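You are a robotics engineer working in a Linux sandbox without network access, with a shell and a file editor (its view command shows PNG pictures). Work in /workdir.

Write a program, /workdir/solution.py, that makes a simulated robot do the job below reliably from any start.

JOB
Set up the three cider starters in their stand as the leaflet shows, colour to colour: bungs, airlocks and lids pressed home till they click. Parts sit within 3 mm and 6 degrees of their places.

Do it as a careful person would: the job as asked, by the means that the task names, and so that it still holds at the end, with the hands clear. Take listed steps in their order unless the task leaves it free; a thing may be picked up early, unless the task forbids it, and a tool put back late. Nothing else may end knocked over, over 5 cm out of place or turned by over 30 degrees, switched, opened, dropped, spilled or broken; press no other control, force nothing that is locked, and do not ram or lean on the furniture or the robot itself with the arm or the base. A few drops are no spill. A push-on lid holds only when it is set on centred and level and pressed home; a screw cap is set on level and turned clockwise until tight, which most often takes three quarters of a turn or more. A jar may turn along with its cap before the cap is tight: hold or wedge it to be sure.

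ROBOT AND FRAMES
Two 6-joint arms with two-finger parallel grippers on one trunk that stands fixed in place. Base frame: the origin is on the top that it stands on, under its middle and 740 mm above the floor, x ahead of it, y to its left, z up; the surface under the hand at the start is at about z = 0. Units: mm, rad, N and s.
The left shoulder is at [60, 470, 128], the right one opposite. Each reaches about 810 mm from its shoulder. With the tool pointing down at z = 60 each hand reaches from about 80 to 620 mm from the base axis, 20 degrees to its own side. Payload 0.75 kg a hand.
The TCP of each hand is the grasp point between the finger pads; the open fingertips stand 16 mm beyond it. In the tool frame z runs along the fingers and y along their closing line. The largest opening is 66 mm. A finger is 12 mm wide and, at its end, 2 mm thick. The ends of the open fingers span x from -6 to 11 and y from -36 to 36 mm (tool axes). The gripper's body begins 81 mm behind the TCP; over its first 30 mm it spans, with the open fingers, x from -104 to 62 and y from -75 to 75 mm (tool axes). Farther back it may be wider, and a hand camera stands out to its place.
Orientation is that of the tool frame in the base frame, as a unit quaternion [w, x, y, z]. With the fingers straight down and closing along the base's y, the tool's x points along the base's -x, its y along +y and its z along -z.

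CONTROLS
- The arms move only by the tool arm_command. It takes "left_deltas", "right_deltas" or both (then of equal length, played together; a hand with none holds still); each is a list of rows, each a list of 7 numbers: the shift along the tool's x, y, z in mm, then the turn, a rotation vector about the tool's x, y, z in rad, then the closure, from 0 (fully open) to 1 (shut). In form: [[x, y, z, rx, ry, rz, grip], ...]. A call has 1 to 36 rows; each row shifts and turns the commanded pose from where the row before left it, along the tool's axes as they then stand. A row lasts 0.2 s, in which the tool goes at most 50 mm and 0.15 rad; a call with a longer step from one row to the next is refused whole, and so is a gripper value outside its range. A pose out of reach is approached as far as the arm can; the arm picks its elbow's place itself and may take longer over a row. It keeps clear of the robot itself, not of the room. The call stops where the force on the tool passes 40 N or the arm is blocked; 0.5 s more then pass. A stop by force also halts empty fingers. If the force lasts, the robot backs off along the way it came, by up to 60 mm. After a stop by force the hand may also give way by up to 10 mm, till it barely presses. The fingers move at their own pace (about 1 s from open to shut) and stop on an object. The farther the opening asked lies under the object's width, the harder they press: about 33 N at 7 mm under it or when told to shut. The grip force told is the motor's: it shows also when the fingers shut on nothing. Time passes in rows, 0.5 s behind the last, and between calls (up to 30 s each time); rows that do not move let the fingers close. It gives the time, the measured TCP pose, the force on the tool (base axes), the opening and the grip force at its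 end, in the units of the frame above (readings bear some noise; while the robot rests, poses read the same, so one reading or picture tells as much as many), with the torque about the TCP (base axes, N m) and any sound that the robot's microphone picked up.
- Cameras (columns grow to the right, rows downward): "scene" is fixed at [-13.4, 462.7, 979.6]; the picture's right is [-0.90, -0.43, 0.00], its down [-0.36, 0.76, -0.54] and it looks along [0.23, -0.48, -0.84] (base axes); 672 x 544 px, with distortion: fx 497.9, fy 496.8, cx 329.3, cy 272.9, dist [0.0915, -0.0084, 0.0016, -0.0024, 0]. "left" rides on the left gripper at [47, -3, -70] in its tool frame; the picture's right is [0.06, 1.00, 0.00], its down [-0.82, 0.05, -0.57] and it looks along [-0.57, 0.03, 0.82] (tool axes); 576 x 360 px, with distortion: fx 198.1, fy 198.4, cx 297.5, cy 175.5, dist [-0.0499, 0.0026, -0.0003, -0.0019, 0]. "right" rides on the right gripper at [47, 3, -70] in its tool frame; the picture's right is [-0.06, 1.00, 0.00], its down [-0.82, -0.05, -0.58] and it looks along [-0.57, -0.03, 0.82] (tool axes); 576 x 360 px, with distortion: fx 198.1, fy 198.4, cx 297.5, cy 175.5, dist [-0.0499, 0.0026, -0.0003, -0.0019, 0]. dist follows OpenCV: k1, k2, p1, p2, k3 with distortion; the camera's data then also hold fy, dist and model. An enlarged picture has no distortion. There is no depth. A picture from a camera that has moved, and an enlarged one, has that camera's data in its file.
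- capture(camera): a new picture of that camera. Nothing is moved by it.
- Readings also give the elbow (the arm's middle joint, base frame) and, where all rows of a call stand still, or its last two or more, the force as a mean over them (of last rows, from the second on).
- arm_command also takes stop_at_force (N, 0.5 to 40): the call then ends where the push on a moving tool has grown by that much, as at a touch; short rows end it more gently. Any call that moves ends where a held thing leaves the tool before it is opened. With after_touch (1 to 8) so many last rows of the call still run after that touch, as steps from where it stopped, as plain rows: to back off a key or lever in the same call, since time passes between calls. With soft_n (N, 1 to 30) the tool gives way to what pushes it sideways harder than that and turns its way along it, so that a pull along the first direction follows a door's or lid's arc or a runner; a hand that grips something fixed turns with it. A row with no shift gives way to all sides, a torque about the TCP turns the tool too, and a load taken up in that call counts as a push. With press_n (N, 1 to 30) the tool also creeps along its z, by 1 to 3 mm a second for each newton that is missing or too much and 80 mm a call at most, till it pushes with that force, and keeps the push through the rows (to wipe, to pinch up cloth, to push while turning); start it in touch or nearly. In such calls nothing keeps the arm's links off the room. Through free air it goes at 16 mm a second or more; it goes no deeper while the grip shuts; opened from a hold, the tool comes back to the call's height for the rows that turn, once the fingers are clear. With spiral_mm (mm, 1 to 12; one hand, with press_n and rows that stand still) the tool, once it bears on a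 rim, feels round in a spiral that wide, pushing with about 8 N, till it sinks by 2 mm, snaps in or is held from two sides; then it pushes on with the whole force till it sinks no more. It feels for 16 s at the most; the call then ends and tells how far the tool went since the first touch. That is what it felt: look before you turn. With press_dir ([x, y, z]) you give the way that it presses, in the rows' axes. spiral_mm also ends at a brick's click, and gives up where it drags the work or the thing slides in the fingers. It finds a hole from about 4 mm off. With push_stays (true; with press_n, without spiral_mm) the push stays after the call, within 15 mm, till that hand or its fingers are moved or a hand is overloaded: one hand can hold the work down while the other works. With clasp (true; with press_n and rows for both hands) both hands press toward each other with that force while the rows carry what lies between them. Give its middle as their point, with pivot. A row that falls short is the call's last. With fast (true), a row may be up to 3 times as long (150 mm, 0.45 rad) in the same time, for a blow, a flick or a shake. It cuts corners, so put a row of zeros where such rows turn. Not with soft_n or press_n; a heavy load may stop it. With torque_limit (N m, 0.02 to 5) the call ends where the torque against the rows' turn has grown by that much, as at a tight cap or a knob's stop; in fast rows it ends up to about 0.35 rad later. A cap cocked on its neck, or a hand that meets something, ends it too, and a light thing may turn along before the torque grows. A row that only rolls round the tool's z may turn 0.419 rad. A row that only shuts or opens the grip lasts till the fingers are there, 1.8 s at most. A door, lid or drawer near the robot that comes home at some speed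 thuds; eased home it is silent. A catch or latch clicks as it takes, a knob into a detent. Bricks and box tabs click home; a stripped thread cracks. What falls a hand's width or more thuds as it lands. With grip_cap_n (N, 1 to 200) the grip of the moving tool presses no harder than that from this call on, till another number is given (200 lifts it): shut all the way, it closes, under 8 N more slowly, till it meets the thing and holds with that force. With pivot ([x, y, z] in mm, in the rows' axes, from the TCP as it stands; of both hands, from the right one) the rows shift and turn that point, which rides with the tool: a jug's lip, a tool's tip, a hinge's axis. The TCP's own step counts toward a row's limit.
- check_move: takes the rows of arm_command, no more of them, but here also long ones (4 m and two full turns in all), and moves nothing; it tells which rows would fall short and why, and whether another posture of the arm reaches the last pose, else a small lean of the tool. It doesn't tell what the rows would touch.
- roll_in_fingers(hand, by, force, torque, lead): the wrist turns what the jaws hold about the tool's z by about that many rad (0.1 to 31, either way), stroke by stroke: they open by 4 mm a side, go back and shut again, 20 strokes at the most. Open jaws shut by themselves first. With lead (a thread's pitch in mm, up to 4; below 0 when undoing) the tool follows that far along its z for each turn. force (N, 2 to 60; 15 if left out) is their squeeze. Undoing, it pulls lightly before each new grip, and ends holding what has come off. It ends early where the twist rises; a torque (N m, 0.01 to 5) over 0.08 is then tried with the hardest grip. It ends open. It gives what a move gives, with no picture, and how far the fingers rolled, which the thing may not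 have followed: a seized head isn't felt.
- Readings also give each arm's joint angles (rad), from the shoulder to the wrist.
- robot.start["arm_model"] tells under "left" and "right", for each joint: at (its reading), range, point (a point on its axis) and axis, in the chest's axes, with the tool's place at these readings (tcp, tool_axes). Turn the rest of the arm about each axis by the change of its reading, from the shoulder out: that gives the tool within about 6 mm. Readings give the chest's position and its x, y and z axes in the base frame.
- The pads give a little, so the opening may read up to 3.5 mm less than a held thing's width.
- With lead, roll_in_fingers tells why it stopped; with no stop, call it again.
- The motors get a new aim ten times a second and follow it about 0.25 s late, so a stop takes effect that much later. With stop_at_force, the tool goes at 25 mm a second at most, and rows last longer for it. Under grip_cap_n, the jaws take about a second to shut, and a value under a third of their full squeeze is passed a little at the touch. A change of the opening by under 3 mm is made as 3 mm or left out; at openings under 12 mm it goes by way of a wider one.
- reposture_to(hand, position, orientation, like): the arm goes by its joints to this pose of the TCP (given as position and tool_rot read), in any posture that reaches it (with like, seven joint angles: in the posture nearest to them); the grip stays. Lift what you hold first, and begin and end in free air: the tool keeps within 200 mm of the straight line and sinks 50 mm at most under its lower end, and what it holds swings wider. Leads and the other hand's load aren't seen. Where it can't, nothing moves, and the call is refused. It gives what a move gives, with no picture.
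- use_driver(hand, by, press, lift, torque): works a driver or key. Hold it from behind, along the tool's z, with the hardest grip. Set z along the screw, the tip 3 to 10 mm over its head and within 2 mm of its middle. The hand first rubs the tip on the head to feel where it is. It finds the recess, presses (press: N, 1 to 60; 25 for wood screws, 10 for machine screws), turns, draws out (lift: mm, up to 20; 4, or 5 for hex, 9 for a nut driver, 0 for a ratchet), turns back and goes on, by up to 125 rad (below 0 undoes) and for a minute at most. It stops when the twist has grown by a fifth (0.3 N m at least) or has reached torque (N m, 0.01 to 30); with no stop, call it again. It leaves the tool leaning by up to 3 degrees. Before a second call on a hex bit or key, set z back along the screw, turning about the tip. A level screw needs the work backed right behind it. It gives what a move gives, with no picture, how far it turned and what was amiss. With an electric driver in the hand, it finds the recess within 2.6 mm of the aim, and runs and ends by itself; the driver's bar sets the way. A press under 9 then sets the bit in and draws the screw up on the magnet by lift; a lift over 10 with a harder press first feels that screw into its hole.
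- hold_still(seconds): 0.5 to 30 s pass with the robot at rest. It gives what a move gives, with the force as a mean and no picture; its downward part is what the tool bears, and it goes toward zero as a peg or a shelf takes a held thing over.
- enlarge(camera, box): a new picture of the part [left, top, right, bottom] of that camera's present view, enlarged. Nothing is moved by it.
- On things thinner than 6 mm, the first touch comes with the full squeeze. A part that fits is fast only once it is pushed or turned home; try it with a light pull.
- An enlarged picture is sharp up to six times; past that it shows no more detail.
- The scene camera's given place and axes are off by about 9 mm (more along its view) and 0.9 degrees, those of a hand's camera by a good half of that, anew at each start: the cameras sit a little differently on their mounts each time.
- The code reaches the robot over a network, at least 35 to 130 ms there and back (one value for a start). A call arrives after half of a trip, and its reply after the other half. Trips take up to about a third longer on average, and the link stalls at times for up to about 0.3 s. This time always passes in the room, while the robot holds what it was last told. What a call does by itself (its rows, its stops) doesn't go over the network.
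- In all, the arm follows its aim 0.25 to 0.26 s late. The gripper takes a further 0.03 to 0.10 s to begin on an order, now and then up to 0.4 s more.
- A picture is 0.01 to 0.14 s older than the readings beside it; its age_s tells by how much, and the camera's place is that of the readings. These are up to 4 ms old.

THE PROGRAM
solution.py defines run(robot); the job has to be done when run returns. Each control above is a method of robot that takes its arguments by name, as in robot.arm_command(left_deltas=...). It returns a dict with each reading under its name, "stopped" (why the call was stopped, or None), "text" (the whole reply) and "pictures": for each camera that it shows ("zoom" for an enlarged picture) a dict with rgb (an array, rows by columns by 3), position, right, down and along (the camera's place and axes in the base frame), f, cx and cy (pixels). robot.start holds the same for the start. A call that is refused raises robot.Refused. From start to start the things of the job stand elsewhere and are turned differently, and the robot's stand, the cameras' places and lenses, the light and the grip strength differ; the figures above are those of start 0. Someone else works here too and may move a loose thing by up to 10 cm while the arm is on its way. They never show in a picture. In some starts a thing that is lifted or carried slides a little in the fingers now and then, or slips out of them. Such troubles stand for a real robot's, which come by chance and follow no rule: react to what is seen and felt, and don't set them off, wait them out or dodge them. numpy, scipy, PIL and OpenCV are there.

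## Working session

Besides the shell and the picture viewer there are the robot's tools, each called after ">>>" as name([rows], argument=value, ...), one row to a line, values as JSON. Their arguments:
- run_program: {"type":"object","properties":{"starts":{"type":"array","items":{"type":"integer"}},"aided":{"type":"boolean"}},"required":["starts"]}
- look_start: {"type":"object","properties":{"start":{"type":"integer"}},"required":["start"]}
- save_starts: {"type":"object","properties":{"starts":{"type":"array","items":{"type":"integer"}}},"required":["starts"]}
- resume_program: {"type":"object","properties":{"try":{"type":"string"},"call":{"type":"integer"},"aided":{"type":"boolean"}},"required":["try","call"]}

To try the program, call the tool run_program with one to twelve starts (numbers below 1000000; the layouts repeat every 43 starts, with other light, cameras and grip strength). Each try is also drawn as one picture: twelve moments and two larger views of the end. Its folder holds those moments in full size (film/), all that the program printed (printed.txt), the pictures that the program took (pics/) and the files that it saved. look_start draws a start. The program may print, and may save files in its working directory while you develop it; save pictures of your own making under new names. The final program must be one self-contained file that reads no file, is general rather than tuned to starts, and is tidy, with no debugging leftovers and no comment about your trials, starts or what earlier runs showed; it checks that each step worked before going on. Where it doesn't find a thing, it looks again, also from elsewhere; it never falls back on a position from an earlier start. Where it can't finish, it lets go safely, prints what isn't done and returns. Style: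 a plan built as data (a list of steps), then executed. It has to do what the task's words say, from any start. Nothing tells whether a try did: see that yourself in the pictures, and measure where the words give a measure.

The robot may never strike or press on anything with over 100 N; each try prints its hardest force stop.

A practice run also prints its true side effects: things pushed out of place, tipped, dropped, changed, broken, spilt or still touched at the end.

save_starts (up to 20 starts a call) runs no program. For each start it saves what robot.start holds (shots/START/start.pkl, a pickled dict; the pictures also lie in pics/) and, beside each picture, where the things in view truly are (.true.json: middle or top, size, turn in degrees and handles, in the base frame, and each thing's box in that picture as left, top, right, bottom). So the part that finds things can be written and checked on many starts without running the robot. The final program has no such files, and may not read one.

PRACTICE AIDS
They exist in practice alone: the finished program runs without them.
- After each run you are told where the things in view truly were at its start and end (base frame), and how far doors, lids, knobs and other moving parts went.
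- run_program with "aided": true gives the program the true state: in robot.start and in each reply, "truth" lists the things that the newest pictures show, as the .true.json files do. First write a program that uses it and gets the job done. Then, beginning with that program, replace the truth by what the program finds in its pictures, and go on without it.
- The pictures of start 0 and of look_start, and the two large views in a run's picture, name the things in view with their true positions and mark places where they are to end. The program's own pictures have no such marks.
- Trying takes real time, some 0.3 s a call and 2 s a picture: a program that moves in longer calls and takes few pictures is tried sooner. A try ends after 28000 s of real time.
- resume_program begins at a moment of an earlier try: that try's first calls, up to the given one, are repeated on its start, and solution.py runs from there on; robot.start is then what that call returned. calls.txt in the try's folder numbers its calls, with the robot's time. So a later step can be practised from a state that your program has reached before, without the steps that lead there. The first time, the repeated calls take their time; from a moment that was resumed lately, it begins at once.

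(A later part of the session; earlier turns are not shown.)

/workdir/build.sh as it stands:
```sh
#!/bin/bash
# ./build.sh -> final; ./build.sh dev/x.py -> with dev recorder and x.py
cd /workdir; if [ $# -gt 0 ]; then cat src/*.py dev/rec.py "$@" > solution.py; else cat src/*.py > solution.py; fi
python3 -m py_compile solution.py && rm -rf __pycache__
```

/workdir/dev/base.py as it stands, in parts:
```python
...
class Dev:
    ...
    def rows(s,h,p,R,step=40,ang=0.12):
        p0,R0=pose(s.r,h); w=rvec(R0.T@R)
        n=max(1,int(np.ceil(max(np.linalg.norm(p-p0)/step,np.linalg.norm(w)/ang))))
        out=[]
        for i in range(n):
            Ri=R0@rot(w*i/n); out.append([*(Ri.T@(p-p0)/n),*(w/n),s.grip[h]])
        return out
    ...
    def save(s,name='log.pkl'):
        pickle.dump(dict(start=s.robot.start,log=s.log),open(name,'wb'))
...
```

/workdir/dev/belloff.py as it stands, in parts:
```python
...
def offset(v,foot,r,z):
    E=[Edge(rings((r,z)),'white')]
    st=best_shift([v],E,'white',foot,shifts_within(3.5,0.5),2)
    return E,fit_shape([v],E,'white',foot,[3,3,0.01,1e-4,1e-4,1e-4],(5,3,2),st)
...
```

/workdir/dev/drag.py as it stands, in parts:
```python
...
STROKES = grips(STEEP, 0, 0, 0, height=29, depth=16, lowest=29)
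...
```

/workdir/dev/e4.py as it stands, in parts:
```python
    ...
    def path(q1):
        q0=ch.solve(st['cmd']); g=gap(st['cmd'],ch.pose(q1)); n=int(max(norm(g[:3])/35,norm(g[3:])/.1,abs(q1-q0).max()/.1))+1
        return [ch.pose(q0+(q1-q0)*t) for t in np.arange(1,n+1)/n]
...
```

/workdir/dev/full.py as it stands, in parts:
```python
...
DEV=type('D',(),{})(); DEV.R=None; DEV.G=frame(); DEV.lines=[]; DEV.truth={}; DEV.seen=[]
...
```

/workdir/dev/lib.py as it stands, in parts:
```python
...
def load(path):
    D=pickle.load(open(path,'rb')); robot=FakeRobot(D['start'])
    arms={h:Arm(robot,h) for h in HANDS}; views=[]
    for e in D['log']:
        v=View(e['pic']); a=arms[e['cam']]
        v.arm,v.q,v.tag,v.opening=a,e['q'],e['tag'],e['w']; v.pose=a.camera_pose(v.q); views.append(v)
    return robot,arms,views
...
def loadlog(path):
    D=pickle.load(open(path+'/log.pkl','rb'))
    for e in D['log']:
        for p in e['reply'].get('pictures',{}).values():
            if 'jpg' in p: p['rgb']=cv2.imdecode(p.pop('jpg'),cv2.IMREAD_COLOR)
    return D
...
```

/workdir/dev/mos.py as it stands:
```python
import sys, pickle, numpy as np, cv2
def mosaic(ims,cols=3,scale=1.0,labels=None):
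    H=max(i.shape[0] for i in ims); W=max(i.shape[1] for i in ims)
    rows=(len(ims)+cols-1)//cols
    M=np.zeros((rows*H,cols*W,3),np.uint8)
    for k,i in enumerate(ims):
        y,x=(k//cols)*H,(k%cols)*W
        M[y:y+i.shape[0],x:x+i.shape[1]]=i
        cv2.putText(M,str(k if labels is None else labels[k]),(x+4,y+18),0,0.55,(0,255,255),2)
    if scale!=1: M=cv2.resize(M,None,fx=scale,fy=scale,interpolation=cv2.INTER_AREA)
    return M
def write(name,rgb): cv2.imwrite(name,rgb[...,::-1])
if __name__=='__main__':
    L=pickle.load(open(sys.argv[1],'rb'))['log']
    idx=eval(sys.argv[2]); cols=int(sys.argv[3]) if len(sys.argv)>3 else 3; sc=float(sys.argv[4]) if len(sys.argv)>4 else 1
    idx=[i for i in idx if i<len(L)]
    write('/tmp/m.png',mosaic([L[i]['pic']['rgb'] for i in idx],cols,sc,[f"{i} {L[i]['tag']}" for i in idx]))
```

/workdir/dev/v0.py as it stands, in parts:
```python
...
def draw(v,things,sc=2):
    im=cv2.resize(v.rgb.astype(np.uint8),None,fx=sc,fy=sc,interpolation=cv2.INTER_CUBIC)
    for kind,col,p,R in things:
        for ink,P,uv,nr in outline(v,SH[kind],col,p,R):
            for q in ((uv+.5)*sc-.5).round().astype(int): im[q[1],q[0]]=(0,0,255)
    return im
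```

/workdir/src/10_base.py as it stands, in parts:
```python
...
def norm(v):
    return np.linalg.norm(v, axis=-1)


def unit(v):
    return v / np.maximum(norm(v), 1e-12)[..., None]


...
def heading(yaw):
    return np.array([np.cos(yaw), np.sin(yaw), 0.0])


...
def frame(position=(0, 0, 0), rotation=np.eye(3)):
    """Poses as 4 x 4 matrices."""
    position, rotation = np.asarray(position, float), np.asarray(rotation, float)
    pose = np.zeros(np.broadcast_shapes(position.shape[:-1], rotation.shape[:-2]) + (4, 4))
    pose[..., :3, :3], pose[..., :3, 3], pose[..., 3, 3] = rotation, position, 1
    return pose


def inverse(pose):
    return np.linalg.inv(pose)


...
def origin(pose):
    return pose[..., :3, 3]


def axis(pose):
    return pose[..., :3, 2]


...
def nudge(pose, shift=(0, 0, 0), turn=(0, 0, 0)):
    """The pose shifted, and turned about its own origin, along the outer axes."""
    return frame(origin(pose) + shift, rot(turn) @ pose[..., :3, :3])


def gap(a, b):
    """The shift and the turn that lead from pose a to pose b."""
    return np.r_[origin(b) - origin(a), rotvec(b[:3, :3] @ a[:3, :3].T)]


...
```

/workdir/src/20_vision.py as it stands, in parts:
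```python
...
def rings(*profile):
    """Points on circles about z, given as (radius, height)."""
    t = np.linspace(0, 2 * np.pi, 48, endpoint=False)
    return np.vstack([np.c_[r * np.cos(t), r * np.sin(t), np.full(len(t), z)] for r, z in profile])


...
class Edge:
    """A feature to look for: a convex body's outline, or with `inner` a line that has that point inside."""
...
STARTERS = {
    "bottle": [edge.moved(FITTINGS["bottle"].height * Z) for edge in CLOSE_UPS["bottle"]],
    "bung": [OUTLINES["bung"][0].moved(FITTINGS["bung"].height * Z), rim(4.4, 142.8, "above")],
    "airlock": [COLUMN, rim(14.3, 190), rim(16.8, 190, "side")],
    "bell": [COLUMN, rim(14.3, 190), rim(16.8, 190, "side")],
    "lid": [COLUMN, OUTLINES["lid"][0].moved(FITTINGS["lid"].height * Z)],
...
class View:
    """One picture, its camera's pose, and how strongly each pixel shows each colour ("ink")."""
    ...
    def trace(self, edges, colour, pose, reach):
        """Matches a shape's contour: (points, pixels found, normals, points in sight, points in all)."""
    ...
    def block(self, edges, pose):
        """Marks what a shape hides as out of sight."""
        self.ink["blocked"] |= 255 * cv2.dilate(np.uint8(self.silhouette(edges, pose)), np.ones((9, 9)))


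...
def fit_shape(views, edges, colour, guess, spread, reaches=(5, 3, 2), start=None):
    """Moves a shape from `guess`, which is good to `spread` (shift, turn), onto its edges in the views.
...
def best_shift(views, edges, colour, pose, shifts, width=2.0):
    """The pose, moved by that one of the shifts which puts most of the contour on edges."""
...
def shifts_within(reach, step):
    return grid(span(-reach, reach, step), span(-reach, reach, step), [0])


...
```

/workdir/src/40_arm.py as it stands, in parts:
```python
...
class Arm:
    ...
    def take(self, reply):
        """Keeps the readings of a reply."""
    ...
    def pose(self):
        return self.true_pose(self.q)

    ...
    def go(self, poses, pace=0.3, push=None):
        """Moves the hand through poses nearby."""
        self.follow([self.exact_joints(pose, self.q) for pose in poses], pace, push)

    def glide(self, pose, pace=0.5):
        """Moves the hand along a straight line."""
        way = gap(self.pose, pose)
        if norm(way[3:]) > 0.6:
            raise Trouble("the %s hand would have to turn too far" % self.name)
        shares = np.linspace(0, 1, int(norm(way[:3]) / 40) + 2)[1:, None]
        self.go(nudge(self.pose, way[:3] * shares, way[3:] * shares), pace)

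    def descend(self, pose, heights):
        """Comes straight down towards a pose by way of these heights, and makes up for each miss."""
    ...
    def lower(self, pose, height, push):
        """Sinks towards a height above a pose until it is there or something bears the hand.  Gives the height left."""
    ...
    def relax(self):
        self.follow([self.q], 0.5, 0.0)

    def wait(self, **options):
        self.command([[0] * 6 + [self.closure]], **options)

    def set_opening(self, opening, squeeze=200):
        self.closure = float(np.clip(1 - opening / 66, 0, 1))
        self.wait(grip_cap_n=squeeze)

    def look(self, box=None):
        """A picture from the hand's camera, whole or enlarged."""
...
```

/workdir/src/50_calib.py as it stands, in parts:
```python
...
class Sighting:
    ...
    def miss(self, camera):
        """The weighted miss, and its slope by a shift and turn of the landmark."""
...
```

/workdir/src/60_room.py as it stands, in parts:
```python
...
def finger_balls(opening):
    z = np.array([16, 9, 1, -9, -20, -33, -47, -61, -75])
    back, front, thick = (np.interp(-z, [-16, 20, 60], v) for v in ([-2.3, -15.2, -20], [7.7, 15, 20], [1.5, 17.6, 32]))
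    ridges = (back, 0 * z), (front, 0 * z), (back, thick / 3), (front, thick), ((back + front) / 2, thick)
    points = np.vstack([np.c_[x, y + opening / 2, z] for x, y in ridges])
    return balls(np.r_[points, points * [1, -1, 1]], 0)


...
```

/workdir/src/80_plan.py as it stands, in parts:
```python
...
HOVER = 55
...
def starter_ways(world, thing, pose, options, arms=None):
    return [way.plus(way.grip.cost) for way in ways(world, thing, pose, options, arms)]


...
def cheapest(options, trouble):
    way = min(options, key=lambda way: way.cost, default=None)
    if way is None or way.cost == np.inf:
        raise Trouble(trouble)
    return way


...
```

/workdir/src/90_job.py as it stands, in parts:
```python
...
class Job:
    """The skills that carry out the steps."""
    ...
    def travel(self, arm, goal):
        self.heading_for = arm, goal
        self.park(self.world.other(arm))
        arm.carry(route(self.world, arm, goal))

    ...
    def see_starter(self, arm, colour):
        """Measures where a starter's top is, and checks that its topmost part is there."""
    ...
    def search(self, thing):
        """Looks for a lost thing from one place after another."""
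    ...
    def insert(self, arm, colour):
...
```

```bash
cd /workdir; cat > /tmp/b4.py <<'EOF'
import sys; sys.path.insert(0,'/workdir/dev')
from belloff import *
import re
B={}
for c in C:
    E,g=offset(c['v'],c['f']['fit'],10.75,181.3); d=(origin(g.pose)-origin(c['f']['fit']))[:2]
    steep=unit(origin(c['v'].pose)-origin(c['f']['fit'])-182*Z)[2]
    B.setdefault((c['run'].strip('/'),c['f']['colour']),[]).append((c['i']+1,d,g.in_sight,g.support,c['true'],steep))
out=[]; last=None
for (run,col),L in B.items():
    good=[l for l in L if l[2]>.4 and l[3]>.8]
    if not good: continue
    if run!=last: LOG=pickle.load(open('/workdir/runs/%s/log.pkl'%run,'rb'))['log']; last=run
    T=open('/workdir/runs/%s/trace.txt'%run).read().split('\n')
    for t in T:
        if t.strip() and int(t.split()[0])<L[0][0]:
            m=re.search(r'sink.*off \[([^\]]*)\] \[([^\]]*)\]',t)
            if m: miss=np.array(m.group(1).split(),float); k=int(t.split()[0])
            m=re.search(r'PUT bell.* (left|right) lean (\S+)',t)
            if m: hand,lean=m.group(1),int(m.group(2))
    j=next(j for j in range(k,k+9) if LOG[j]['name']=='arm_command' and 'grip_cap_n' in LOG[j]['args'])
    p0,p1,p2=(np.array(LOG[i]['reply'][hand+'_position']) for i in (k-1,j-1,j))
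    w,x,y,z=LOG[j]['reply'][hand+'_tool_rot']; R=Rotation.from_quat([x,y,z,w]).as_matrix()
    ex=unit(R[:2,0]); ey=unit(R[:2,1]); M=np.array([ex,ey])
    d=np.mean([l[1] for l in good],0); tr=good[0][4]
    out.append(np.r_[M@d,M@miss[:2],M@(p1-p0)[:2],M@(p2-p1)[:2],lean,hand=='left',M@tr,miss[2]])
O=np.array(out); np.save('/tmp/O.npy',O)
print('d mean',O[:,:2].mean(0),'sd',O[:,:2].std(0),' true mean',np.nanmean(O[:,10:12],0),np.nanstd(O[:,10:12],0))
print('miss',O[:,2:4].mean(0),O[:,2:4].std(0),'relax',O[:,4:6].mean(0),O[:,4:6].std(0),'open',O[:,6:8].mean(0),O[:,6:8].std(0))
tot=O[:,2:4]+O[:,4:6]; r=O[:,:2]-tot
print('resid',r.mean(0),r.std(0),'slope',(O[:,:2]*tot).sum(0)/(tot*tot).sum(0))
for l in sorted(set(O[:,8])): s=O[:,8]==l; print(l,s.sum(),r[s].mean(0),r[s].std(0))
for l in (0,1): s=O[:,9]==l; print('left' if l else 'right',s.sum(),r[s].mean(0),r[s].std(0))
print(np.c_[O[:,:2],tot,O[:,8]][np.argsort(-norm(O[:,:2]))[:16]].round(1))
EOF
OMP_NUM_THREADS=1 python3 /tmp/b4.py
```

```text
d mean [0.15 0.37] sd [1.33 1.02]  true mean [0.13 0.32] [1.36 1.12]
miss [-0.1  -0.01] [0.87 0.63] relax [0.09 0.  ] [0.29 0.22] open [-0.   -0.03] [0.3  0.36]
resid [0.16 0.37] [1.36 0.87] slope [0.45 0.8 ]
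-25.0 1 [ 0.39 -0.14] [0. 0.]
0.0 13 [0.66 0.77] [1.   0.94]
12.0 33 [0.63 0.68] [1.07 0.79]
25.0 19 [-0.02  0.09] [0.76 0.76]
38.0 21 [-0.86 -0.06] [1.78 0.62]
50.0 2 [1.3  0.07] [0.17 1.66]
right 40 [-0.45  0.13] [1.5  0.82]
left 49 [0.65 0.57] [0.99 0.87]
[[-3.2 -0.8  4.5 -0.4 38. ]
 [-2.7  1.8 -0.7  1.3 38. ]
 [ 3.2 -0.6  1.2 -1.4 12. ]
 [ 0.9  3.   0.7  0.6 12. ]
 [ 3.1  0.5 -0.8  0.8 12. ]
 [ 2.4  1.5  1.5  1.5 25. ]
 [ 0.7  2.8  0.2  0.6 25. ]
 [ 1.4  2.4  0.5  0.5 12. ]
 [ 2.8  0.  -0.6 -0.1 12. ]
 [ 2.5  1.2  0.5  0.2 12. ]
 [ 2.2 -1.7  0.6 -0.  38. ]
 [-1.2  2.4 -2.3  0.6 12. ]
 [ 1.5  2.2  0.2  0.5 12. ]
 [ 2.5 -0.6  0.7 -0.4  0. ]
 [ 1.1  2.3 -0.3  0.4 12. ]
 [-0.5  2.5 -0.8 -0.8  0. ]]
```

```bash
cd /workdir && cat > dev/bellcache2.py <<'EOF'
import sys,re; sys.path.insert(0,'/workdir/dev')
from lib import *
out=[]
for run in sorted(glob.glob('/workdir/runs/'+sys.argv[1])):
    try: D=loadlog(run)
    except Exception as e: continue
    L=D['log']
    for i,e in enumerate(L):
        if e['name']=='enlarge' and e['tag']=='top bell' and e.get('fits'):
            k=[k for k in range(i-8,i) if L[k]['name']=='enlarge' and L[k]['tag']=='held bell']
            s=[k for k in range(i-30,i) if L[k]['name']=='enlarge' and L[k]['tag'].startswith('top') and 'airlock' in L[k]['tag'] and L[k].get('fits')]
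            if k and s:
                h=L[k[-1]]; hand=h['args']['camera']
                def rd(j): return next(L[m]['reply'] for m in range(j,0,-1) if L[m]['name']=='arm_command' and hand+'_deltas' in L[m]['args'])
                def P(r):
                    w,x,y,z=r[hand+'_tool_rot']; return frame(r[hand+'_position'],Rotation.from_quat([x,y,z,w]).as_matrix())
                out.append(dict(run=run[-11:].strip('/'),i=i,hand=hand,pic=list(h['reply']['pictures'].values())[0],fits=h['fits'],cup=L[s[-1]]['fits'][-1],cuppic=list(L[s[-1]]['reply']['pictures'].values())[0],
                    Pheld=P(rd(k[-1])),Pcup=P(rd(s[-1])),Prel=P(rd(k[-1]+1)),w=rd(k[-1])[hand+'_gripper_width'],truth=h['reply'].get('truth')))
pickle.dump(out,open('/workdir/cache/held_%s.pkl'%sys.argv[1][:3],'wb')); print(len(out))
EOF
export OMP_NUM_THREADS=1 OPENBLAS_NUM_THREADS=1; (python3 dev/bellcache2.py '025_*' &  python3 dev/bellcache2.py '021_*'; wait); python3 - <<'EOF'
import pickle,cv2,numpy as np
H=pickle.load(open('/workdir/cache/held_025.pkl','rb'))
ims=[cv2.resize(np.array(h['pic']['rgb']),(460,288)) for h in H[:20]]
cv2.imwrite('/tmp/m.png',np.vstack([np.hstack(ims[k:k+4]) for k in range(0,20,4)])[...,::-1])
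EOF
```

```text
0
31
```

View /tmp/m.png

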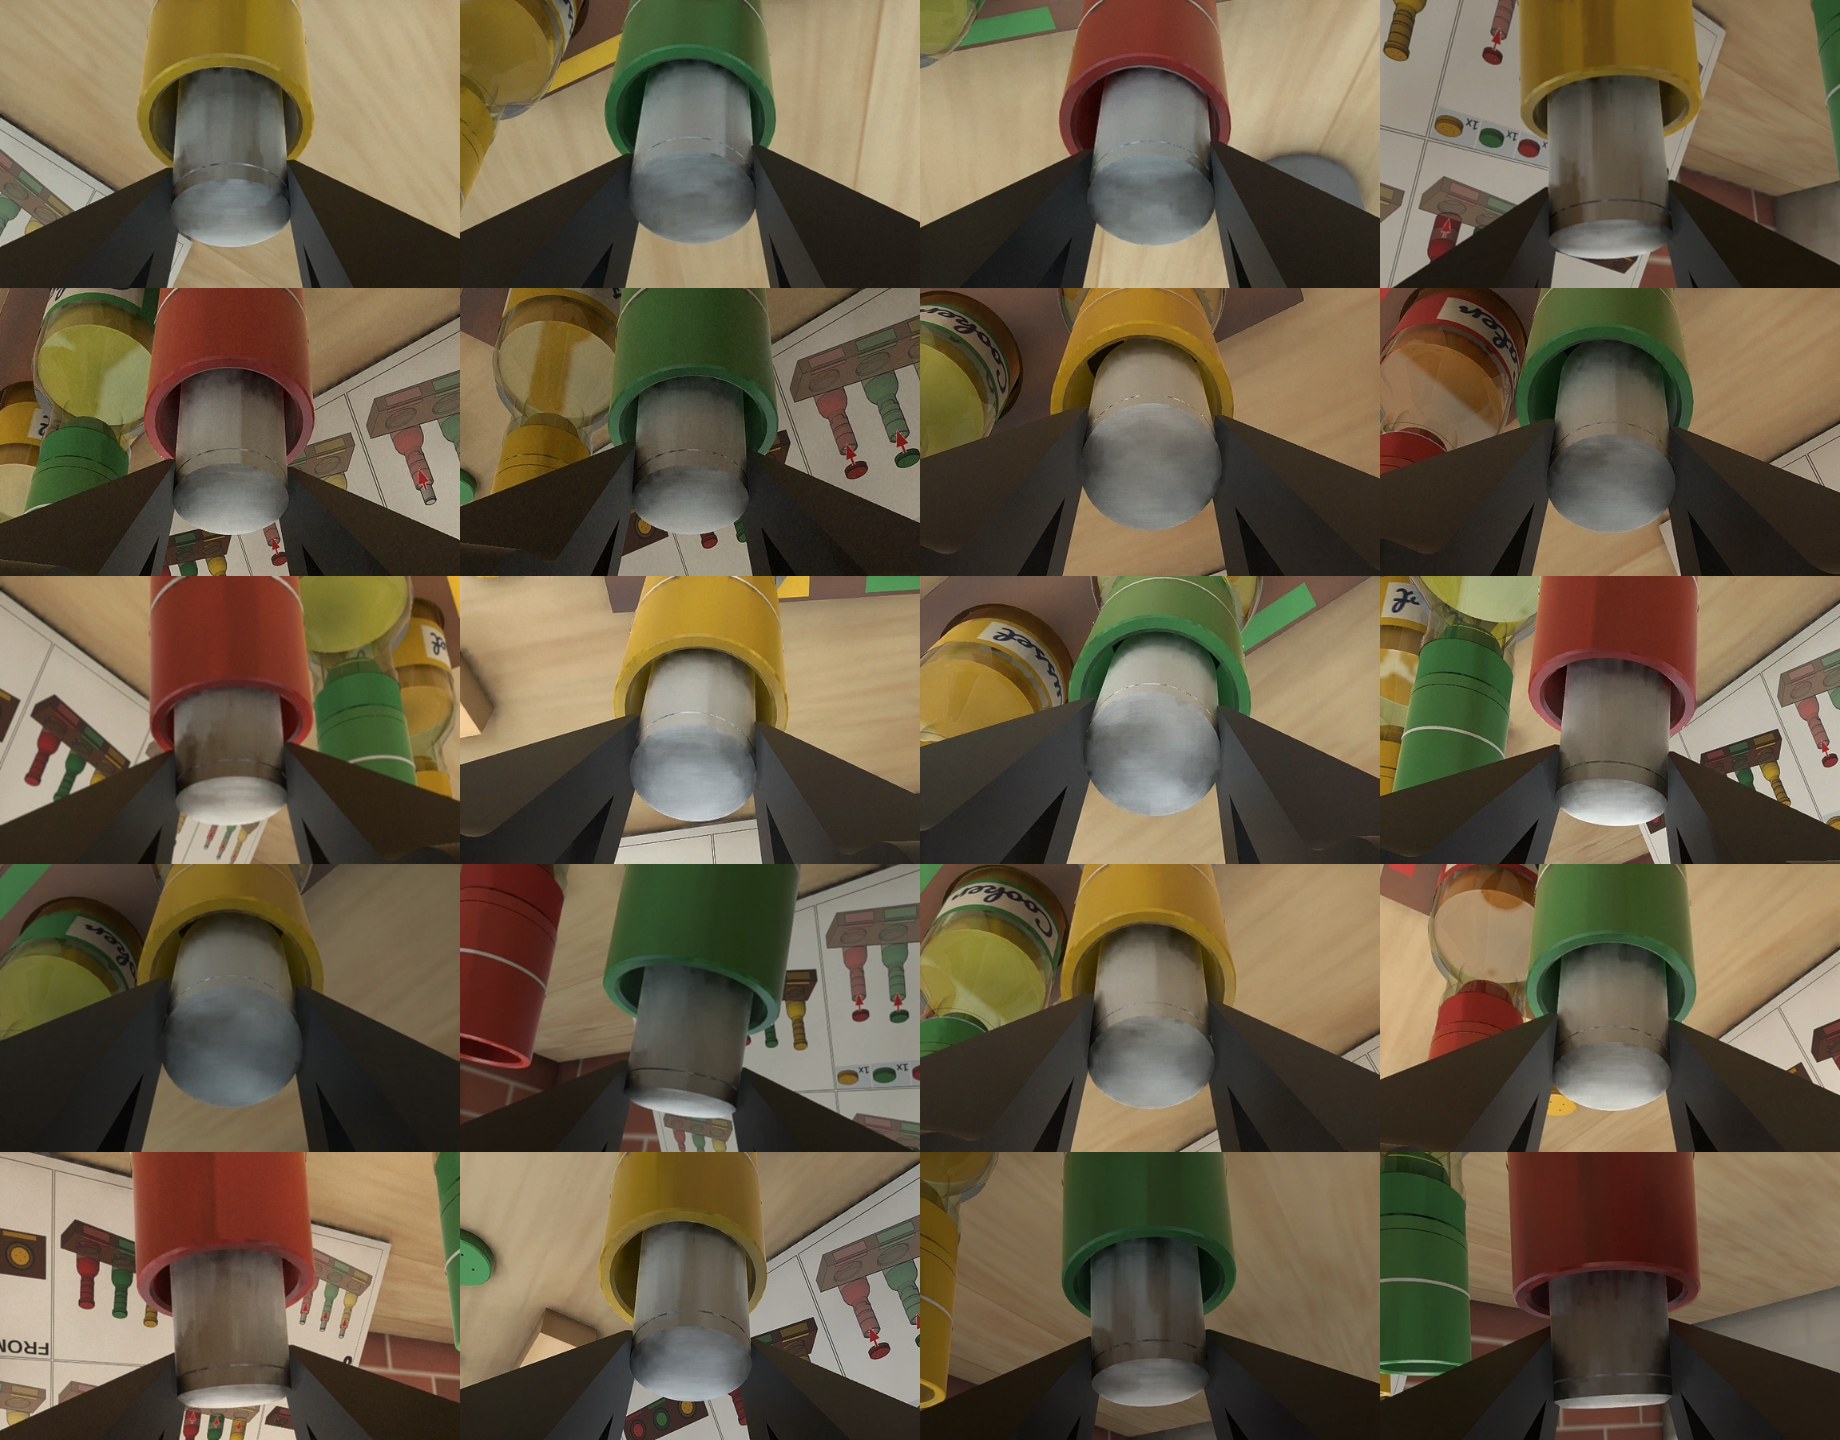

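```bash
cd /workdir && cat > /tmp/b5.py <<'EOF'
import sys; sys.path.insert(0,'/workdir/dev')
from belloff import *
F={(c['run'].strip('/'),c['i']):c for c in C}
H=pickle.load(open('/workdir/cache/held_025.pkl','rb')); rows=[]; ims=[]
for h in H:
    c=F[h['run'],h['i']]; E,g=offset(c['v'],c['f']['fit'],10.75,181.3); d=(origin(g.pose)-origin(c['f']['fit']))
    f=h['fits'][0]; cam_in_hand=f['pose']; col=c['f']['colour']
    # hand pose (calibrated) at the cup look, carried on by the readings
    hand_cup=h['cup']['pose']@inverse(cam_in_hand); hand=hand_cup@inverse(h['Pcup'])@h['Pheld']
    dl=gap(h['Pcup'],h['Pheld']); Rc=hand_cup[:3,:3]@h['Pcup'][:3,:3].T
    hand=nudge(hand_cup,dl[:3],dl[3:])
    v=View(h['pic'],f['light']); v.pose=hand@cam_in_hand; v.ink['blocked'][:]=0
    bell=hand@f['guess']
    v.block([Edge(x[x[:,2]>-40,:3]) for x in np.split(finger_balls(h['w']),2)],hand)
    v.block([Edge(rings((11,-17+190-(bell[2,3]-17)),(11,17)))],bell)
    foot=h['cup']['fit']; edges=STARTERS['airlock']
    st=best_shift([v],edges,col,foot,shifts_within(4,0.5),3)
    fit=fit_shape([v],edges,col,foot,[3,3,0.6,.002,.002,.002],(8,5,3,2),st)
    M=np.array([unit(hand[:3,0]*[1,1,0]),unit(hand[:3,1]*[1,1,0])])
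    lean=np.degrees(np.arcsin(-hand[2,0]))
    old=origin(bell)-origin(foot); new=origin(bell)-origin(fit.pose); rel=origin(h['Prel'])-origin(h['Pheld'])
    rows.append(np.r_[M@d,M@(old+rel),M@(new+rel),lean,fit.support,fit.in_sight,gap(foot,fit.pose)[2],np.degrees(M@axis(bell)),h['hand']=='left',g.in_sight])
    im=np.array(h['pic']['rgb']).copy(); draw(im,v,edges,col,fit.pose,(0,255,255)); draw(im,v,[Edge(*x) for x in f['edges']],'white',bell); ims.append(cv2.resize(im,(576,360)))
np.set_printoptions(suppress=True,linewidth=200,precision=1)
R=np.array(rows); print(R[np.argsort(R[:,6])]); np.set_printoptions(precision=2)
for n,k in (('old',2),('new',4)): r=R[:,:2]-R[:,k:k+2]; print(n,r.mean(0),r.std(0),'med abs',np.median(abs(r-np.median(r,0)),0)*1.48)
cv2.imwrite('/tmp/m.png',np.vstack([np.hstack(ims[k:k+3]) for k in range(0,12,3)])[...,::-1])
EOF
OMP_NUM_THREADS=1 python3 /tmp/b5.py
```

```text
[[ 0.6 -0.4 -0.8  0.1 -0.9  0.5 -0.1  1.   0.5  0.7  0.  -0.   1.   1. ]
 [-2.2  1.3  0.4  0.9  0.5  0.3  0.   1.   0.5 -0.3  0.2 -0.   1.   1. ]
 [-0.   1.  -1.1 -0.  -0.9 -0.6  0.2  0.9  0.5  0.3  0.2 -0.1  1.   1. ]
 [ 0.2  0.3 -0.2  0.2  0.2  0.   0.2  0.9  0.5 -0.5  0.5 -0.1  1.   1. ]
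 [ 2.   1.  -0.1  0.4 -0.7  0.2  9.2  1.   0.6 -1.7 -0.2 -0.2  1.   0.7]
 [-0.9  0.1  0.8 -0.1 -1.5 -0.  10.8  0.8  0.6  1.8  0.2 -0.2  1.   1. ]
 [-0.1  0.7 -1.2 -0.2 -2.1  0.  10.9  0.8  0.5  2.2  0.1  0.1  1.   1. ]
 [ 1.5  2.4  0.8  0.3 -0.4  0.9 11.3  0.9  0.6 -0.   0.2 -0.   1.   0.7]
 [-0.4 -0.3 -2.1 -0.2 -2.6 -0.2 11.6  0.8  0.6  1.7  0.5  0.2  1.   1. ]
 [-0.3  0.5 -1.   0.6 -1.5  0.6 11.9  0.9  0.6  0.9  0.2 -0.2  0.   1. ]
 [ 1.5 -0.2  0.5 -0.7  1.2 -0.5 12.5  0.9  0.5 -0.4 -0.4 -0.2  1.   0.7]
 [ 1.2 -0.3 -0.3 -0.7 -0.7 -0.3 12.7  1.   0.6  1.2  0.1 -0.2  1.   0.7]
 [ 1.6 -0.2  1.2  1.3  0.7 -0.4 12.9  0.9  0.6 -0.4 -0.1  0.1  0.   0.7]
 [ 1.6  2.1  1.3  1.5  0.4  1.  12.9  0.8  0.5  0.4 -0.1 -0.2  0.   0.6]
 [-0.5  1.8  0.4 -0.4 -0.6 -0.9 13.   0.9  0.6  0.8  0.3  0.2  1.   1. ]
 [-0.1 -0.2 -0.5  0.7 -1.7  0.2 22.1  0.9  0.6 -1.2 -0.3  0.4  0.   0.8]
 [ 0.9  0.5  0.5 -0.1 -0.2 -0.8 24.5  0.8  0.6  2.2 -0.  -0.   0.   0.7]
 [-0.7  0.5 -0.7 -0.3 -2.3  1.1 24.8  0.8  0.6  2.8  0.1  0.1  1.   0.8]
 [ 2.3  1.6  1.2  0.9  1.7  2.3 25.   0.9  0.6 -0.3 -0.3  0.2  1.   0.6]
 [ 0.8 -1.2  0.3 -0.8 -1.5 -1.2 25.6  0.9  0.6  3.  -0.2  0.   1.   0.6]
 [ 0.1  0.9 -0.8 -0.3 -0.2 -0.6 26.5  0.8  0.6  1.3  0.2 -0.1  1.   0.7]
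 [-3.5 -0.8  4.6 -0.6  4.6  0.1 36.5  0.9  0.4  0.5 -0.3 -0.2  0.   0.9]
 [ 0.1  0.1  1.2 -3.2  1.7  0.2 37.4  0.9  0.6  0.6 -0.1  0.2  0.   0.6]
 [ 0.7 -1.9  1.4 -2.2  1.9 -3.  37.6  0.8  0.5  0.4 -0.2  0.1  0.   0.6]
 [-1.1  0.6  0.8  0.   1.5  1.1 38.3  0.8  0.6 -0.1  0.1 -0.1  0.   0.7]
 [ 0.3  1.5 -0.9  1.1 -0.3  1.5 38.7  0.8  0.6 -0.   0.1  0.   1.   0.6]
 [-0.8 -0.4 -0.6 -0.8 -0.7 -1.2 38.8  0.8  0.6 -0.1  0.1  0.   0.   0.7]
 [-1.7 -1.6 -0.6 -0.7 -0.9 -1.6 42.3  0.9  0.6  0.5  0.   0.2  0.   0.6]
 [ 0.4 -1.  -1.2 -0.4 -2.2 -0.8 47.8  0.8  0.5  0.9  0.4  0.2  1.   0.5]
 [ 0.6  1.3  0.4 -1.   0.6 -2.  48.5  0.9  0.5 -0.5 -0.   0.1  0.   0.3]
 [-1.1  0.1  0.4 -0.8  1.2 -0.2 52.4  0.8  0.4  1.9  0.2  0.1  0.   0.3]]
old [-0.03  0.5 ] [1.87 0.98] med abs [0.99 0.64]
new [0.29 0.46] [2.1  0.96] med abs [1.41 0.93]
```

View /tmp/m.png

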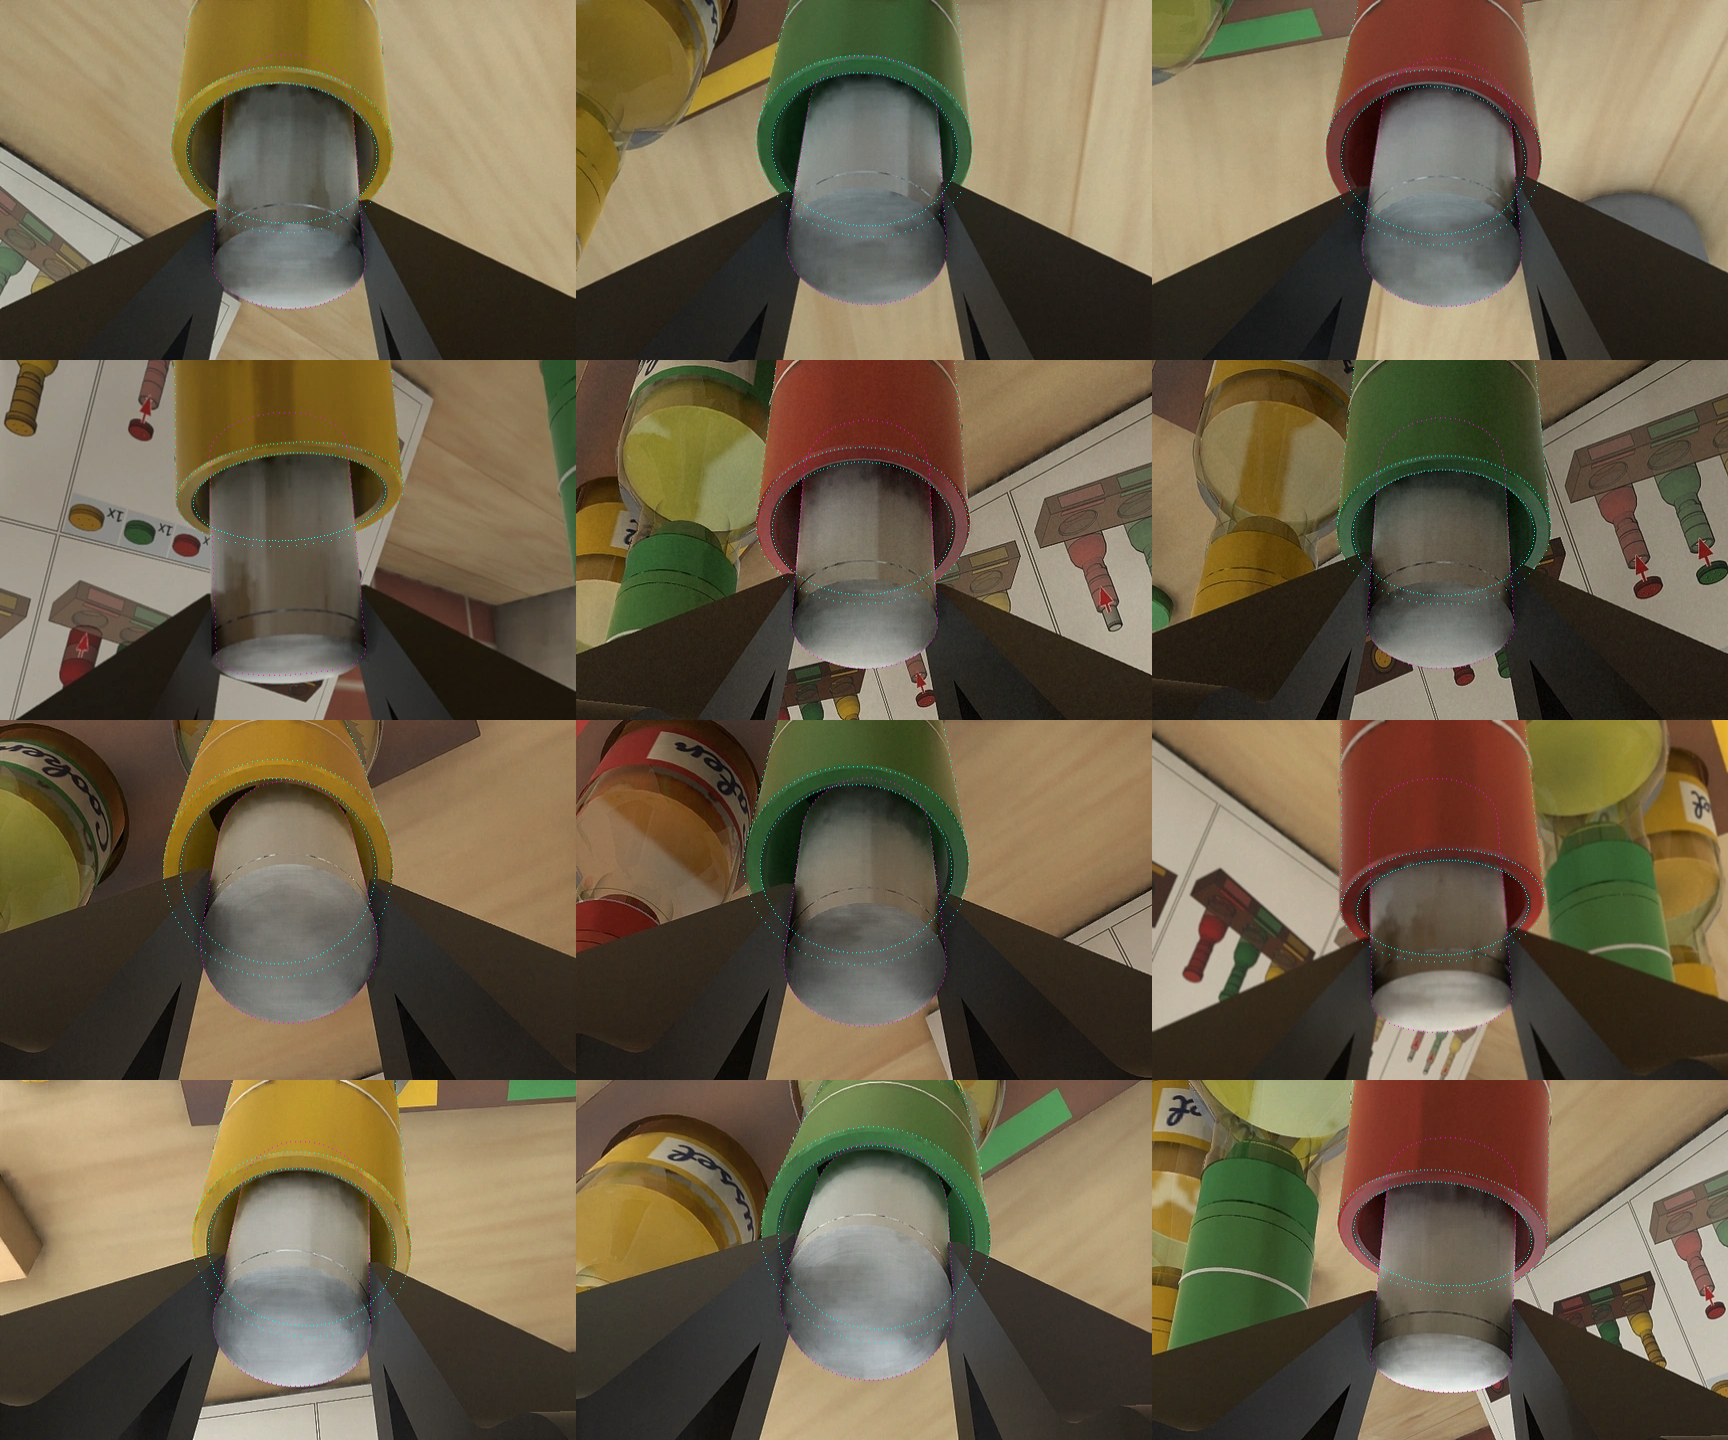

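```bash
cd /workdir && cat > dev/drag2.py <<'EOF'

def load_job(robot):
    run = next(r for r in __import__('glob').glob('/workdir/runs/029_*') if abs(pickle.load(open(r + '/state.pkl', 'rb'))['arms'][0]['opening'] - robot.start['left_gripper_width']) < 1
               and abs(pickle.load(open(r + '/log.pkl', 'rb'))['log'][pickle.load(open(r + '/state.pkl', 'rb'))['n'] - 1]['reply']['t'] - robot.start['t']) < 3)
    S = pickle.load(open(run + '/state.pkl', 'rb')); now = robot.start
    robot.start = pickle.load(open(run + '/log.pkl', 'rb'))['start']
    job = Job(robot); w = job.world
    for a, s in zip(w.arms, S['arms']): a.__dict__.update(s); a.take(now)
    for t, s in zip(w.fixtures + w.parts, S['things']): t.__dict__.update(s)
    w.feet, w.walls, DEV.G = S['feet'], S['walls'], S['G']
    return job
def stroke(job, arm, thing, way, at, shift, push):
    hand = nudge(thing.pose @ way.hand, -12 * Z + at)
    arm.descend(hand, (30, 14, 4))
    left = arm.lower(hand, -4, push); p0 = arm.pose
    arm.go([nudge(arm.pose, shift)], 0.3, push); p1 = arm.pose
    arm.relax()
    arm.go([nudge(arm.pose, 4 * Z)], 0.05); p3 = arm.pose
    arm.go([nudge(arm.pose, 10 * Z)], 0.3)
    arm.glide(nudge(thing.pose @ way.hand, HOVER * Z)); arm.wait()
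    return left, gap(hand, p0)[:3] + at, gap(p0, p1)[:3], gap(p0, p3)[:3]
def _run(robot):
    job = load_job(robot); world = job.world; rng = np.random.default_rng(2)
    thing = next(t for t in world.parts if t.kind == 'bell' and t.starter)
    way = cheapest(starter_ways(world, thing, thing.pose, STROKES), 'no way'); arm = way.arm; arm.grip = way.grip
    arm.set_opening(0); job.travel(arm, way.above); arm.look(); thing.home = False
    job.see_starter(arm, thing.starter); print('lean', way.grip.lean, arm.name)
    for k in range(16):
        before = DEV.off; back = (4, 6)[k % 2]; push = (1, 2.5)[k // 2 % 2]
        u = -unit(before) if norm(before) > 1 else heading(rng.uniform(0, 6.28)); M = np.array([u, np.cross(Z, u)])
        left, at, m1, m3 = stroke(job, arm, thing, way, before - back * u, 3.5 * u, push)
        job.see_starter(arm, thing.starter)
        print('d %.1f' % norm(before), 'dir %4.0f' % np.degrees(np.arctan2(*(arm.pose[:3, :2].T @ u)[::-1])), 'back', back, 'push', push, 'got', (M @ (DEV.off - before)).round(1), 'left %.1f' % left, 'at', (M @ (at - before)).round(1), 'moved', (M @ m1).round(1), (M @ m3).round(1))
EOF
./build.sh dev/full.py dev/drag.py dev/drag2.py; sed -n '288,291p' runs/029_start43/calls.txt | cut -c1-150
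```

```text
288 353.7 s arm_command
289 353.8 s enlarge
290 354.8 s arm_command
291 356.1 s arm_command
```

>>> resume_program(try="029_start43", call=290, aided=true)

```text
start 43: the program ran to its end; ended at 546 s after 199 calls; force stops 0; side effects: none; picture: runs/030_start43/film.png
truly, at the start (base frame, mm): bottle stand middle [218.0, -155.0, 16.0], turned -159.0 degrees; yellow starter bottle middle [405.0, 260.0, 61.0], turned -155.0 degrees; float bell middle [454.0, -4.0, 17.0], turned -93.0 degrees; green starter bottle middle [469.0, 162.0, 61.0], turned -68.0 degrees; float bell middle [337.0, -383.0, 17.0], turned 102.0 degrees; red starter bottle middle [89.0, 295.0, 61.0], turned -153.0 degrees; float bell middle [258.0, -553.0, 17.0], turned -107.0 degrees; yellow bung middle [410.0, 55.0, 13.0], turned -137.0 degrees; yellow airlock middle [484.0, -462.0, 17.0], turned 35.0 degrees; yellow airlock lid middle [245.0, -493.0, 6.0], turned -7.0 degrees; green bung middle [219.0, 162.0, 13.0], turned 51.0 degrees; green airlock middle [436.0, -223.0, 17.0], turned -120.0 degrees; green airlock lid middle [260.0, -310.0, 6.0], turned 55.0 degrees; red bung middle [246.0, 93.0, 13.0], turned -117.0 degrees; red airlock middle [269.0, -421.0, 17.0], turned -20.0 degrees; red airlock lid middle [137.0, -338.0, 6.0], turned -44.0 degrees
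truly, at the end (base frame, mm): bottle stand middle [218.0, -155.0, 16.0], turned -159.0 degrees; yellow starter bottle middle [307.0, -123.0, 69.0], turned 147.0 degrees; float bell middle [307.0, -121.0, 165.0], turned -66.0 degrees; green starter bottle middle [469.0, 162.0, 61.0], turned -68.0 degrees; float bell middle [337.0, -383.0, 17.0], turned 102.0 degrees; red starter bottle middle [89.0, 295.0, 61.0], turned -153.0 degrees; float bell middle [258.0, -553.0, 17.0], turned -107.0 degrees; yellow bung middle [307.0, -123.0, 131.0], turned -136.0 degrees; yellow airlock middle [307.0, -123.0, 157.0], turned -92.0 degrees; yellow airlock lid middle [245.0, -493.0, 6.0], turned -7.0 degrees; green bung middle [219.0, 162.0, 13.0], turned 51.0 degrees; green airlock middle [436.0, -223.0, 17.0], turned -120.0 degrees; green airlock lid middle [260.0, -310.0, 6.0], turned 55.0 degrees; red bung middle [246.0, 93.0, 13.0], turned -117.0 degrees; red airlock middle [269.0, -421.0, 17.0], turned -20.0 degrees; red airlock lid middle [137.0, -338.0, 6.0], turned -44.0 degrees
lean 12 right
d 2.1 dir -128 back 4 push 1 got [ 0.7 -0.5] left 1.4 at [-3.   0.3] moved [1.6 0.3] [ 1.2 -0. ]
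d 1.4 dir -148 back 6 push 1 got [ 3.8 -0.1] left 0.5 at [-4.9 -0.1] moved [ 3.4 -0.3] [5.2 0.2]
d 2.4 dir   34 back 4 push 2.5 got [-0.3 -0.2] left 0.0 at [-3.8 -0.2] moved [ 3.8 -0.8] [ 6.3 -0.5]
d 2.7 dir   31 back 6 push 2.5 got [ 0.5 -0.2] left 5.6 at [-7.6 -0.2] moved [3.1 0.7] [5.1 0.2]
d 2.3 dir   27 back 4 push 1 got [ 0.1 -0.4] left 4.0 at [-5.8  0.1] moved [3.7 0.1] [5.5 0.5]
d 2.2 dir   16 back 6 push 1 got [0.3 0. ] left 6.7 at [-6.4 -0. ] moved [0.8 0.3] [3.  0.9]
d 1.9 dir   17 back 4 push 2.5 got [0.1 0.3] left 5.2 at [-4.9 -0. ] moved [ 2.2 -1. ] [ 3.7 -1.3]
d 1.8 dir   26 back 6 push 2.5 got [-0. -0.] left 5.7 at [-7.2  0.1] moved [ 3.4 -0. ] [3.5 0.4]
d 1.8 dir   25 back 4 push 1 got [ 0.1 -0.1] left 5.1 at [-4.3  0.3] moved [ 2.7 -0.7] [ 4.4 -1. ]
d 1.7 dir   22 back 6 push 1 got [ 0.2 -0.1] left 5.5 at [-8.1  0. ] moved [ 3.1 -0.5] [ 4.  -0.6]
d 1.6 dir   18 back 4 push 2.5 got [-0.4 -0.4] left -0.5 at [-4.5 -0.6] moved [3.5 0.2] [4.6 1.4]
d 2.0 dir    5 back 6 push 2.5 got [ 0.4 -0.1] left 5.2 at [-7.1  0.6] moved [ 2.1 -1.4] [ 3.5 -1.5]
d 1.6 dir    3 back 4 push 1 got [ 0. -0.] left 4.9 at [-6.4  0.4] moved [ 3.3 -1.2] [ 2.7 -0.3]
d 1.6 dir    1 back 6 push 1 got [0.4 0. ] left 5.4 at [-6.4 -0. ] moved [3.6 0.3] [ 5.9 -0.1]
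d 1.2 dir    4 back 4 push 2.5 got [0.2 0.2] left -0.5 at [-4.8  1.1] moved [ 1.9 -0.2] [ 3.4 -0. ]
d 1.0 dir  176 back 6 push 2.5 got [1.2 0.2] left -0.3 at [-6.1 -0.5] moved [1.2 0.2] [0.9 1. ]
calls 199 t 546.0
```

>>> resume_program(try="029_start46", call=246, aided=true)

```text
start 46: the program ran to its end; ended at 518 s after 205 calls; force stops 0; side effects: none; picture: runs/031_start46/film.png
truly, at the start (base frame, mm): bottle stand middle [383.0, 128.0, 16.0], turned -90.0 degrees; yellow starter bottle middle [512.0, 353.0, 61.0], turned -78.0 degrees; float bell middle [463.0, 58.0, 17.0], turned 143.0 degrees; green starter bottle middle [321.0, 586.0, 61.0], turned 124.0 degrees; float bell middle [615.0, -60.0, 17.0], turned -23.0 degrees; red starter bottle middle [599.0, 569.0, 61.0], turned -122.0 degrees; float bell middle [510.0, -177.0, 17.0], turned 35.0 degrees; yellow bung middle [89.0, 332.0, 13.0], turned -25.0 degrees; yellow airlock middle [500.0, -19.0, 17.0], turned 156.0 degrees; yellow airlock lid middle [209.0, 69.0, 6.0], turned 110.0 degrees; green bung middle [270.0, 179.0, 13.0], turned 88.0 degrees; green airlock middle [149.0, -77.0, 17.0], turned 48.0 degrees; green airlock lid middle [279.0, -188.0, 6.0], turned 108.0 degrees; red bung middle [362.0, 466.0, 13.0], turned 134.0 degrees; red airlock middle [183.0, -163.0, 17.0], turned 166.0 degrees; red airlock lid middle [267.0, -26.0, 6.0], turned 102.0 degrees
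truly, at the end (base frame, mm): bottle stand middle [383.0, 128.0, 16.0], turned -90.0 degrees; yellow starter bottle middle [512.0, 353.0, 61.0], turned -78.0 degrees; float bell middle [387.0, 31.0, 165.0], turned 177.0 degrees; green starter bottle middle [321.0, 586.0, 61.0], turned 124.0 degrees; float bell middle [615.0, -60.0, 17.0], turned -23.0 degrees; red starter bottle middle [386.0, 33.0, 69.0], turned 162.0 degrees; float bell middle [510.0, -177.0, 17.0], turned 35.0 degrees; yellow bung middle [89.0, 332.0, 13.0], turned -25.0 degrees; yellow airlock middle [500.0, -19.0, 17.0], turned 156.0 degrees; yellow airlock lid middle [209.0, 69.0, 6.0], turned 110.0 degrees; green bung middle [270.0, 179.0, 13.0], turned 88.0 degrees; green airlock middle [149.0, -77.0, 17.0], turned 48.0 degrees; green airlock lid middle [279.0, -188.0, 6.0], turned 108.0 degrees; red bung middle [386.0, 33.0, 131.0], turned 73.0 degrees; red airlock middle [386.0, 33.0, 157.0], turned -151.0 degrees; red airlock lid middle [267.0, -26.0, 6.0], turned 102.0 degrees
lean 25 left
d 2.1 dir -138 back 4 push 1 got [1.7 1.2] left -0.9 at [-4.3  0.9] moved [1.8 1.1] [2.1 0.6]
d 1.3 dir  -71 back 6 push 1 got [0.1 1.2] left -0.8 at [-6.5 -0.4] moved [2.8 1.8] [2.9 3.5]
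d 1.7 dir  -26 back 4 push 2.5 got [-0.9  0.5] left -1.1 at [-2.4 -0.1] moved [ 7.5 -1.7] [ 8.  -1.7]
d 2.7 dir  -15 back 6 push 2.5 got [ 0.2 -0. ] left 3.1 at [-5.6  0.6] moved [ 4.2 -0.1] [ 4.6 -0.4]
d 2.5 dir  -16 back 4 push 1 got [0.1 0. ] left 2.0 at [-5.6 -0.3] moved [ 3.6 -0. ] [ 5.  -0.2]
d 2.4 dir  -15 back 6 push 1 got [ 0.1 -0. ] left 3.3 at [-5.8 -0.4] moved [ 3.6 -1. ] [ 2.7 -2.5]
d 2.3 dir  -17 back 4 push 2.5 got [ 0.1 -0. ] left 2.2 at [-6.8 -0.2] moved [2.7 0. ] [1.9 1.1]
d 2.2 dir  -18 back 6 push 2.5 got [-0.5  0.2] left 3.5 at [-7.8 -0.2] moved [ 2.2 -0. ] [2.6 1.1]
d 2.7 dir  -13 back 4 push 1 got [ 0.2 -0. ] left 2.4 at [-5.   0.3] moved [1.8 0.4] [2.  0.9]
d 2.5 dir  -14 back 6 push 1 got [ 0.1 -0.1] left 3.2 at [-7.7 -0.3] moved [1.8 0.2] [1.8 0.7]
d 2.4 dir  -16 back 4 push 2.5 got [0.3 0. ] left 2.3 at [-5.3 -0.3] moved [ 3.1 -0.4] [4.9 0.1]
d 2.1 dir  -15 back 6 push 2.5 got [ 0.2 -0. ] left 2.8 at [-6.6 -1.4] moved [ 5.5 -0.1] [ 6.6 -0. ]
d 1.9 dir  -17 back 4 push 1 got [0.1 0. ] left 1.4 at [-4.9  0.4] moved [1.8 0.1] [ 2.7 -0.5]
d 1.8 dir  -17 back 6 push 1 got [-0.  0.] left 2.5 at [-9.   0.7] moved [2.3 0.6] [2.6 0.7]
d 1.8 dir  -15 back 4 push 2.5 got [-0.2  0.2] left -1.1 at [-1.9  0.5] moved [ 3.6 -0.7] [4.7 0.2]
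d 2.0 dir  -10 back 6 push 2.5 got [-0.  -0.1] left 2.3 at [-5.8  0.4] moved [ 6.7 -0.4] [6.7 0. ]
calls 205 t 518.0
```

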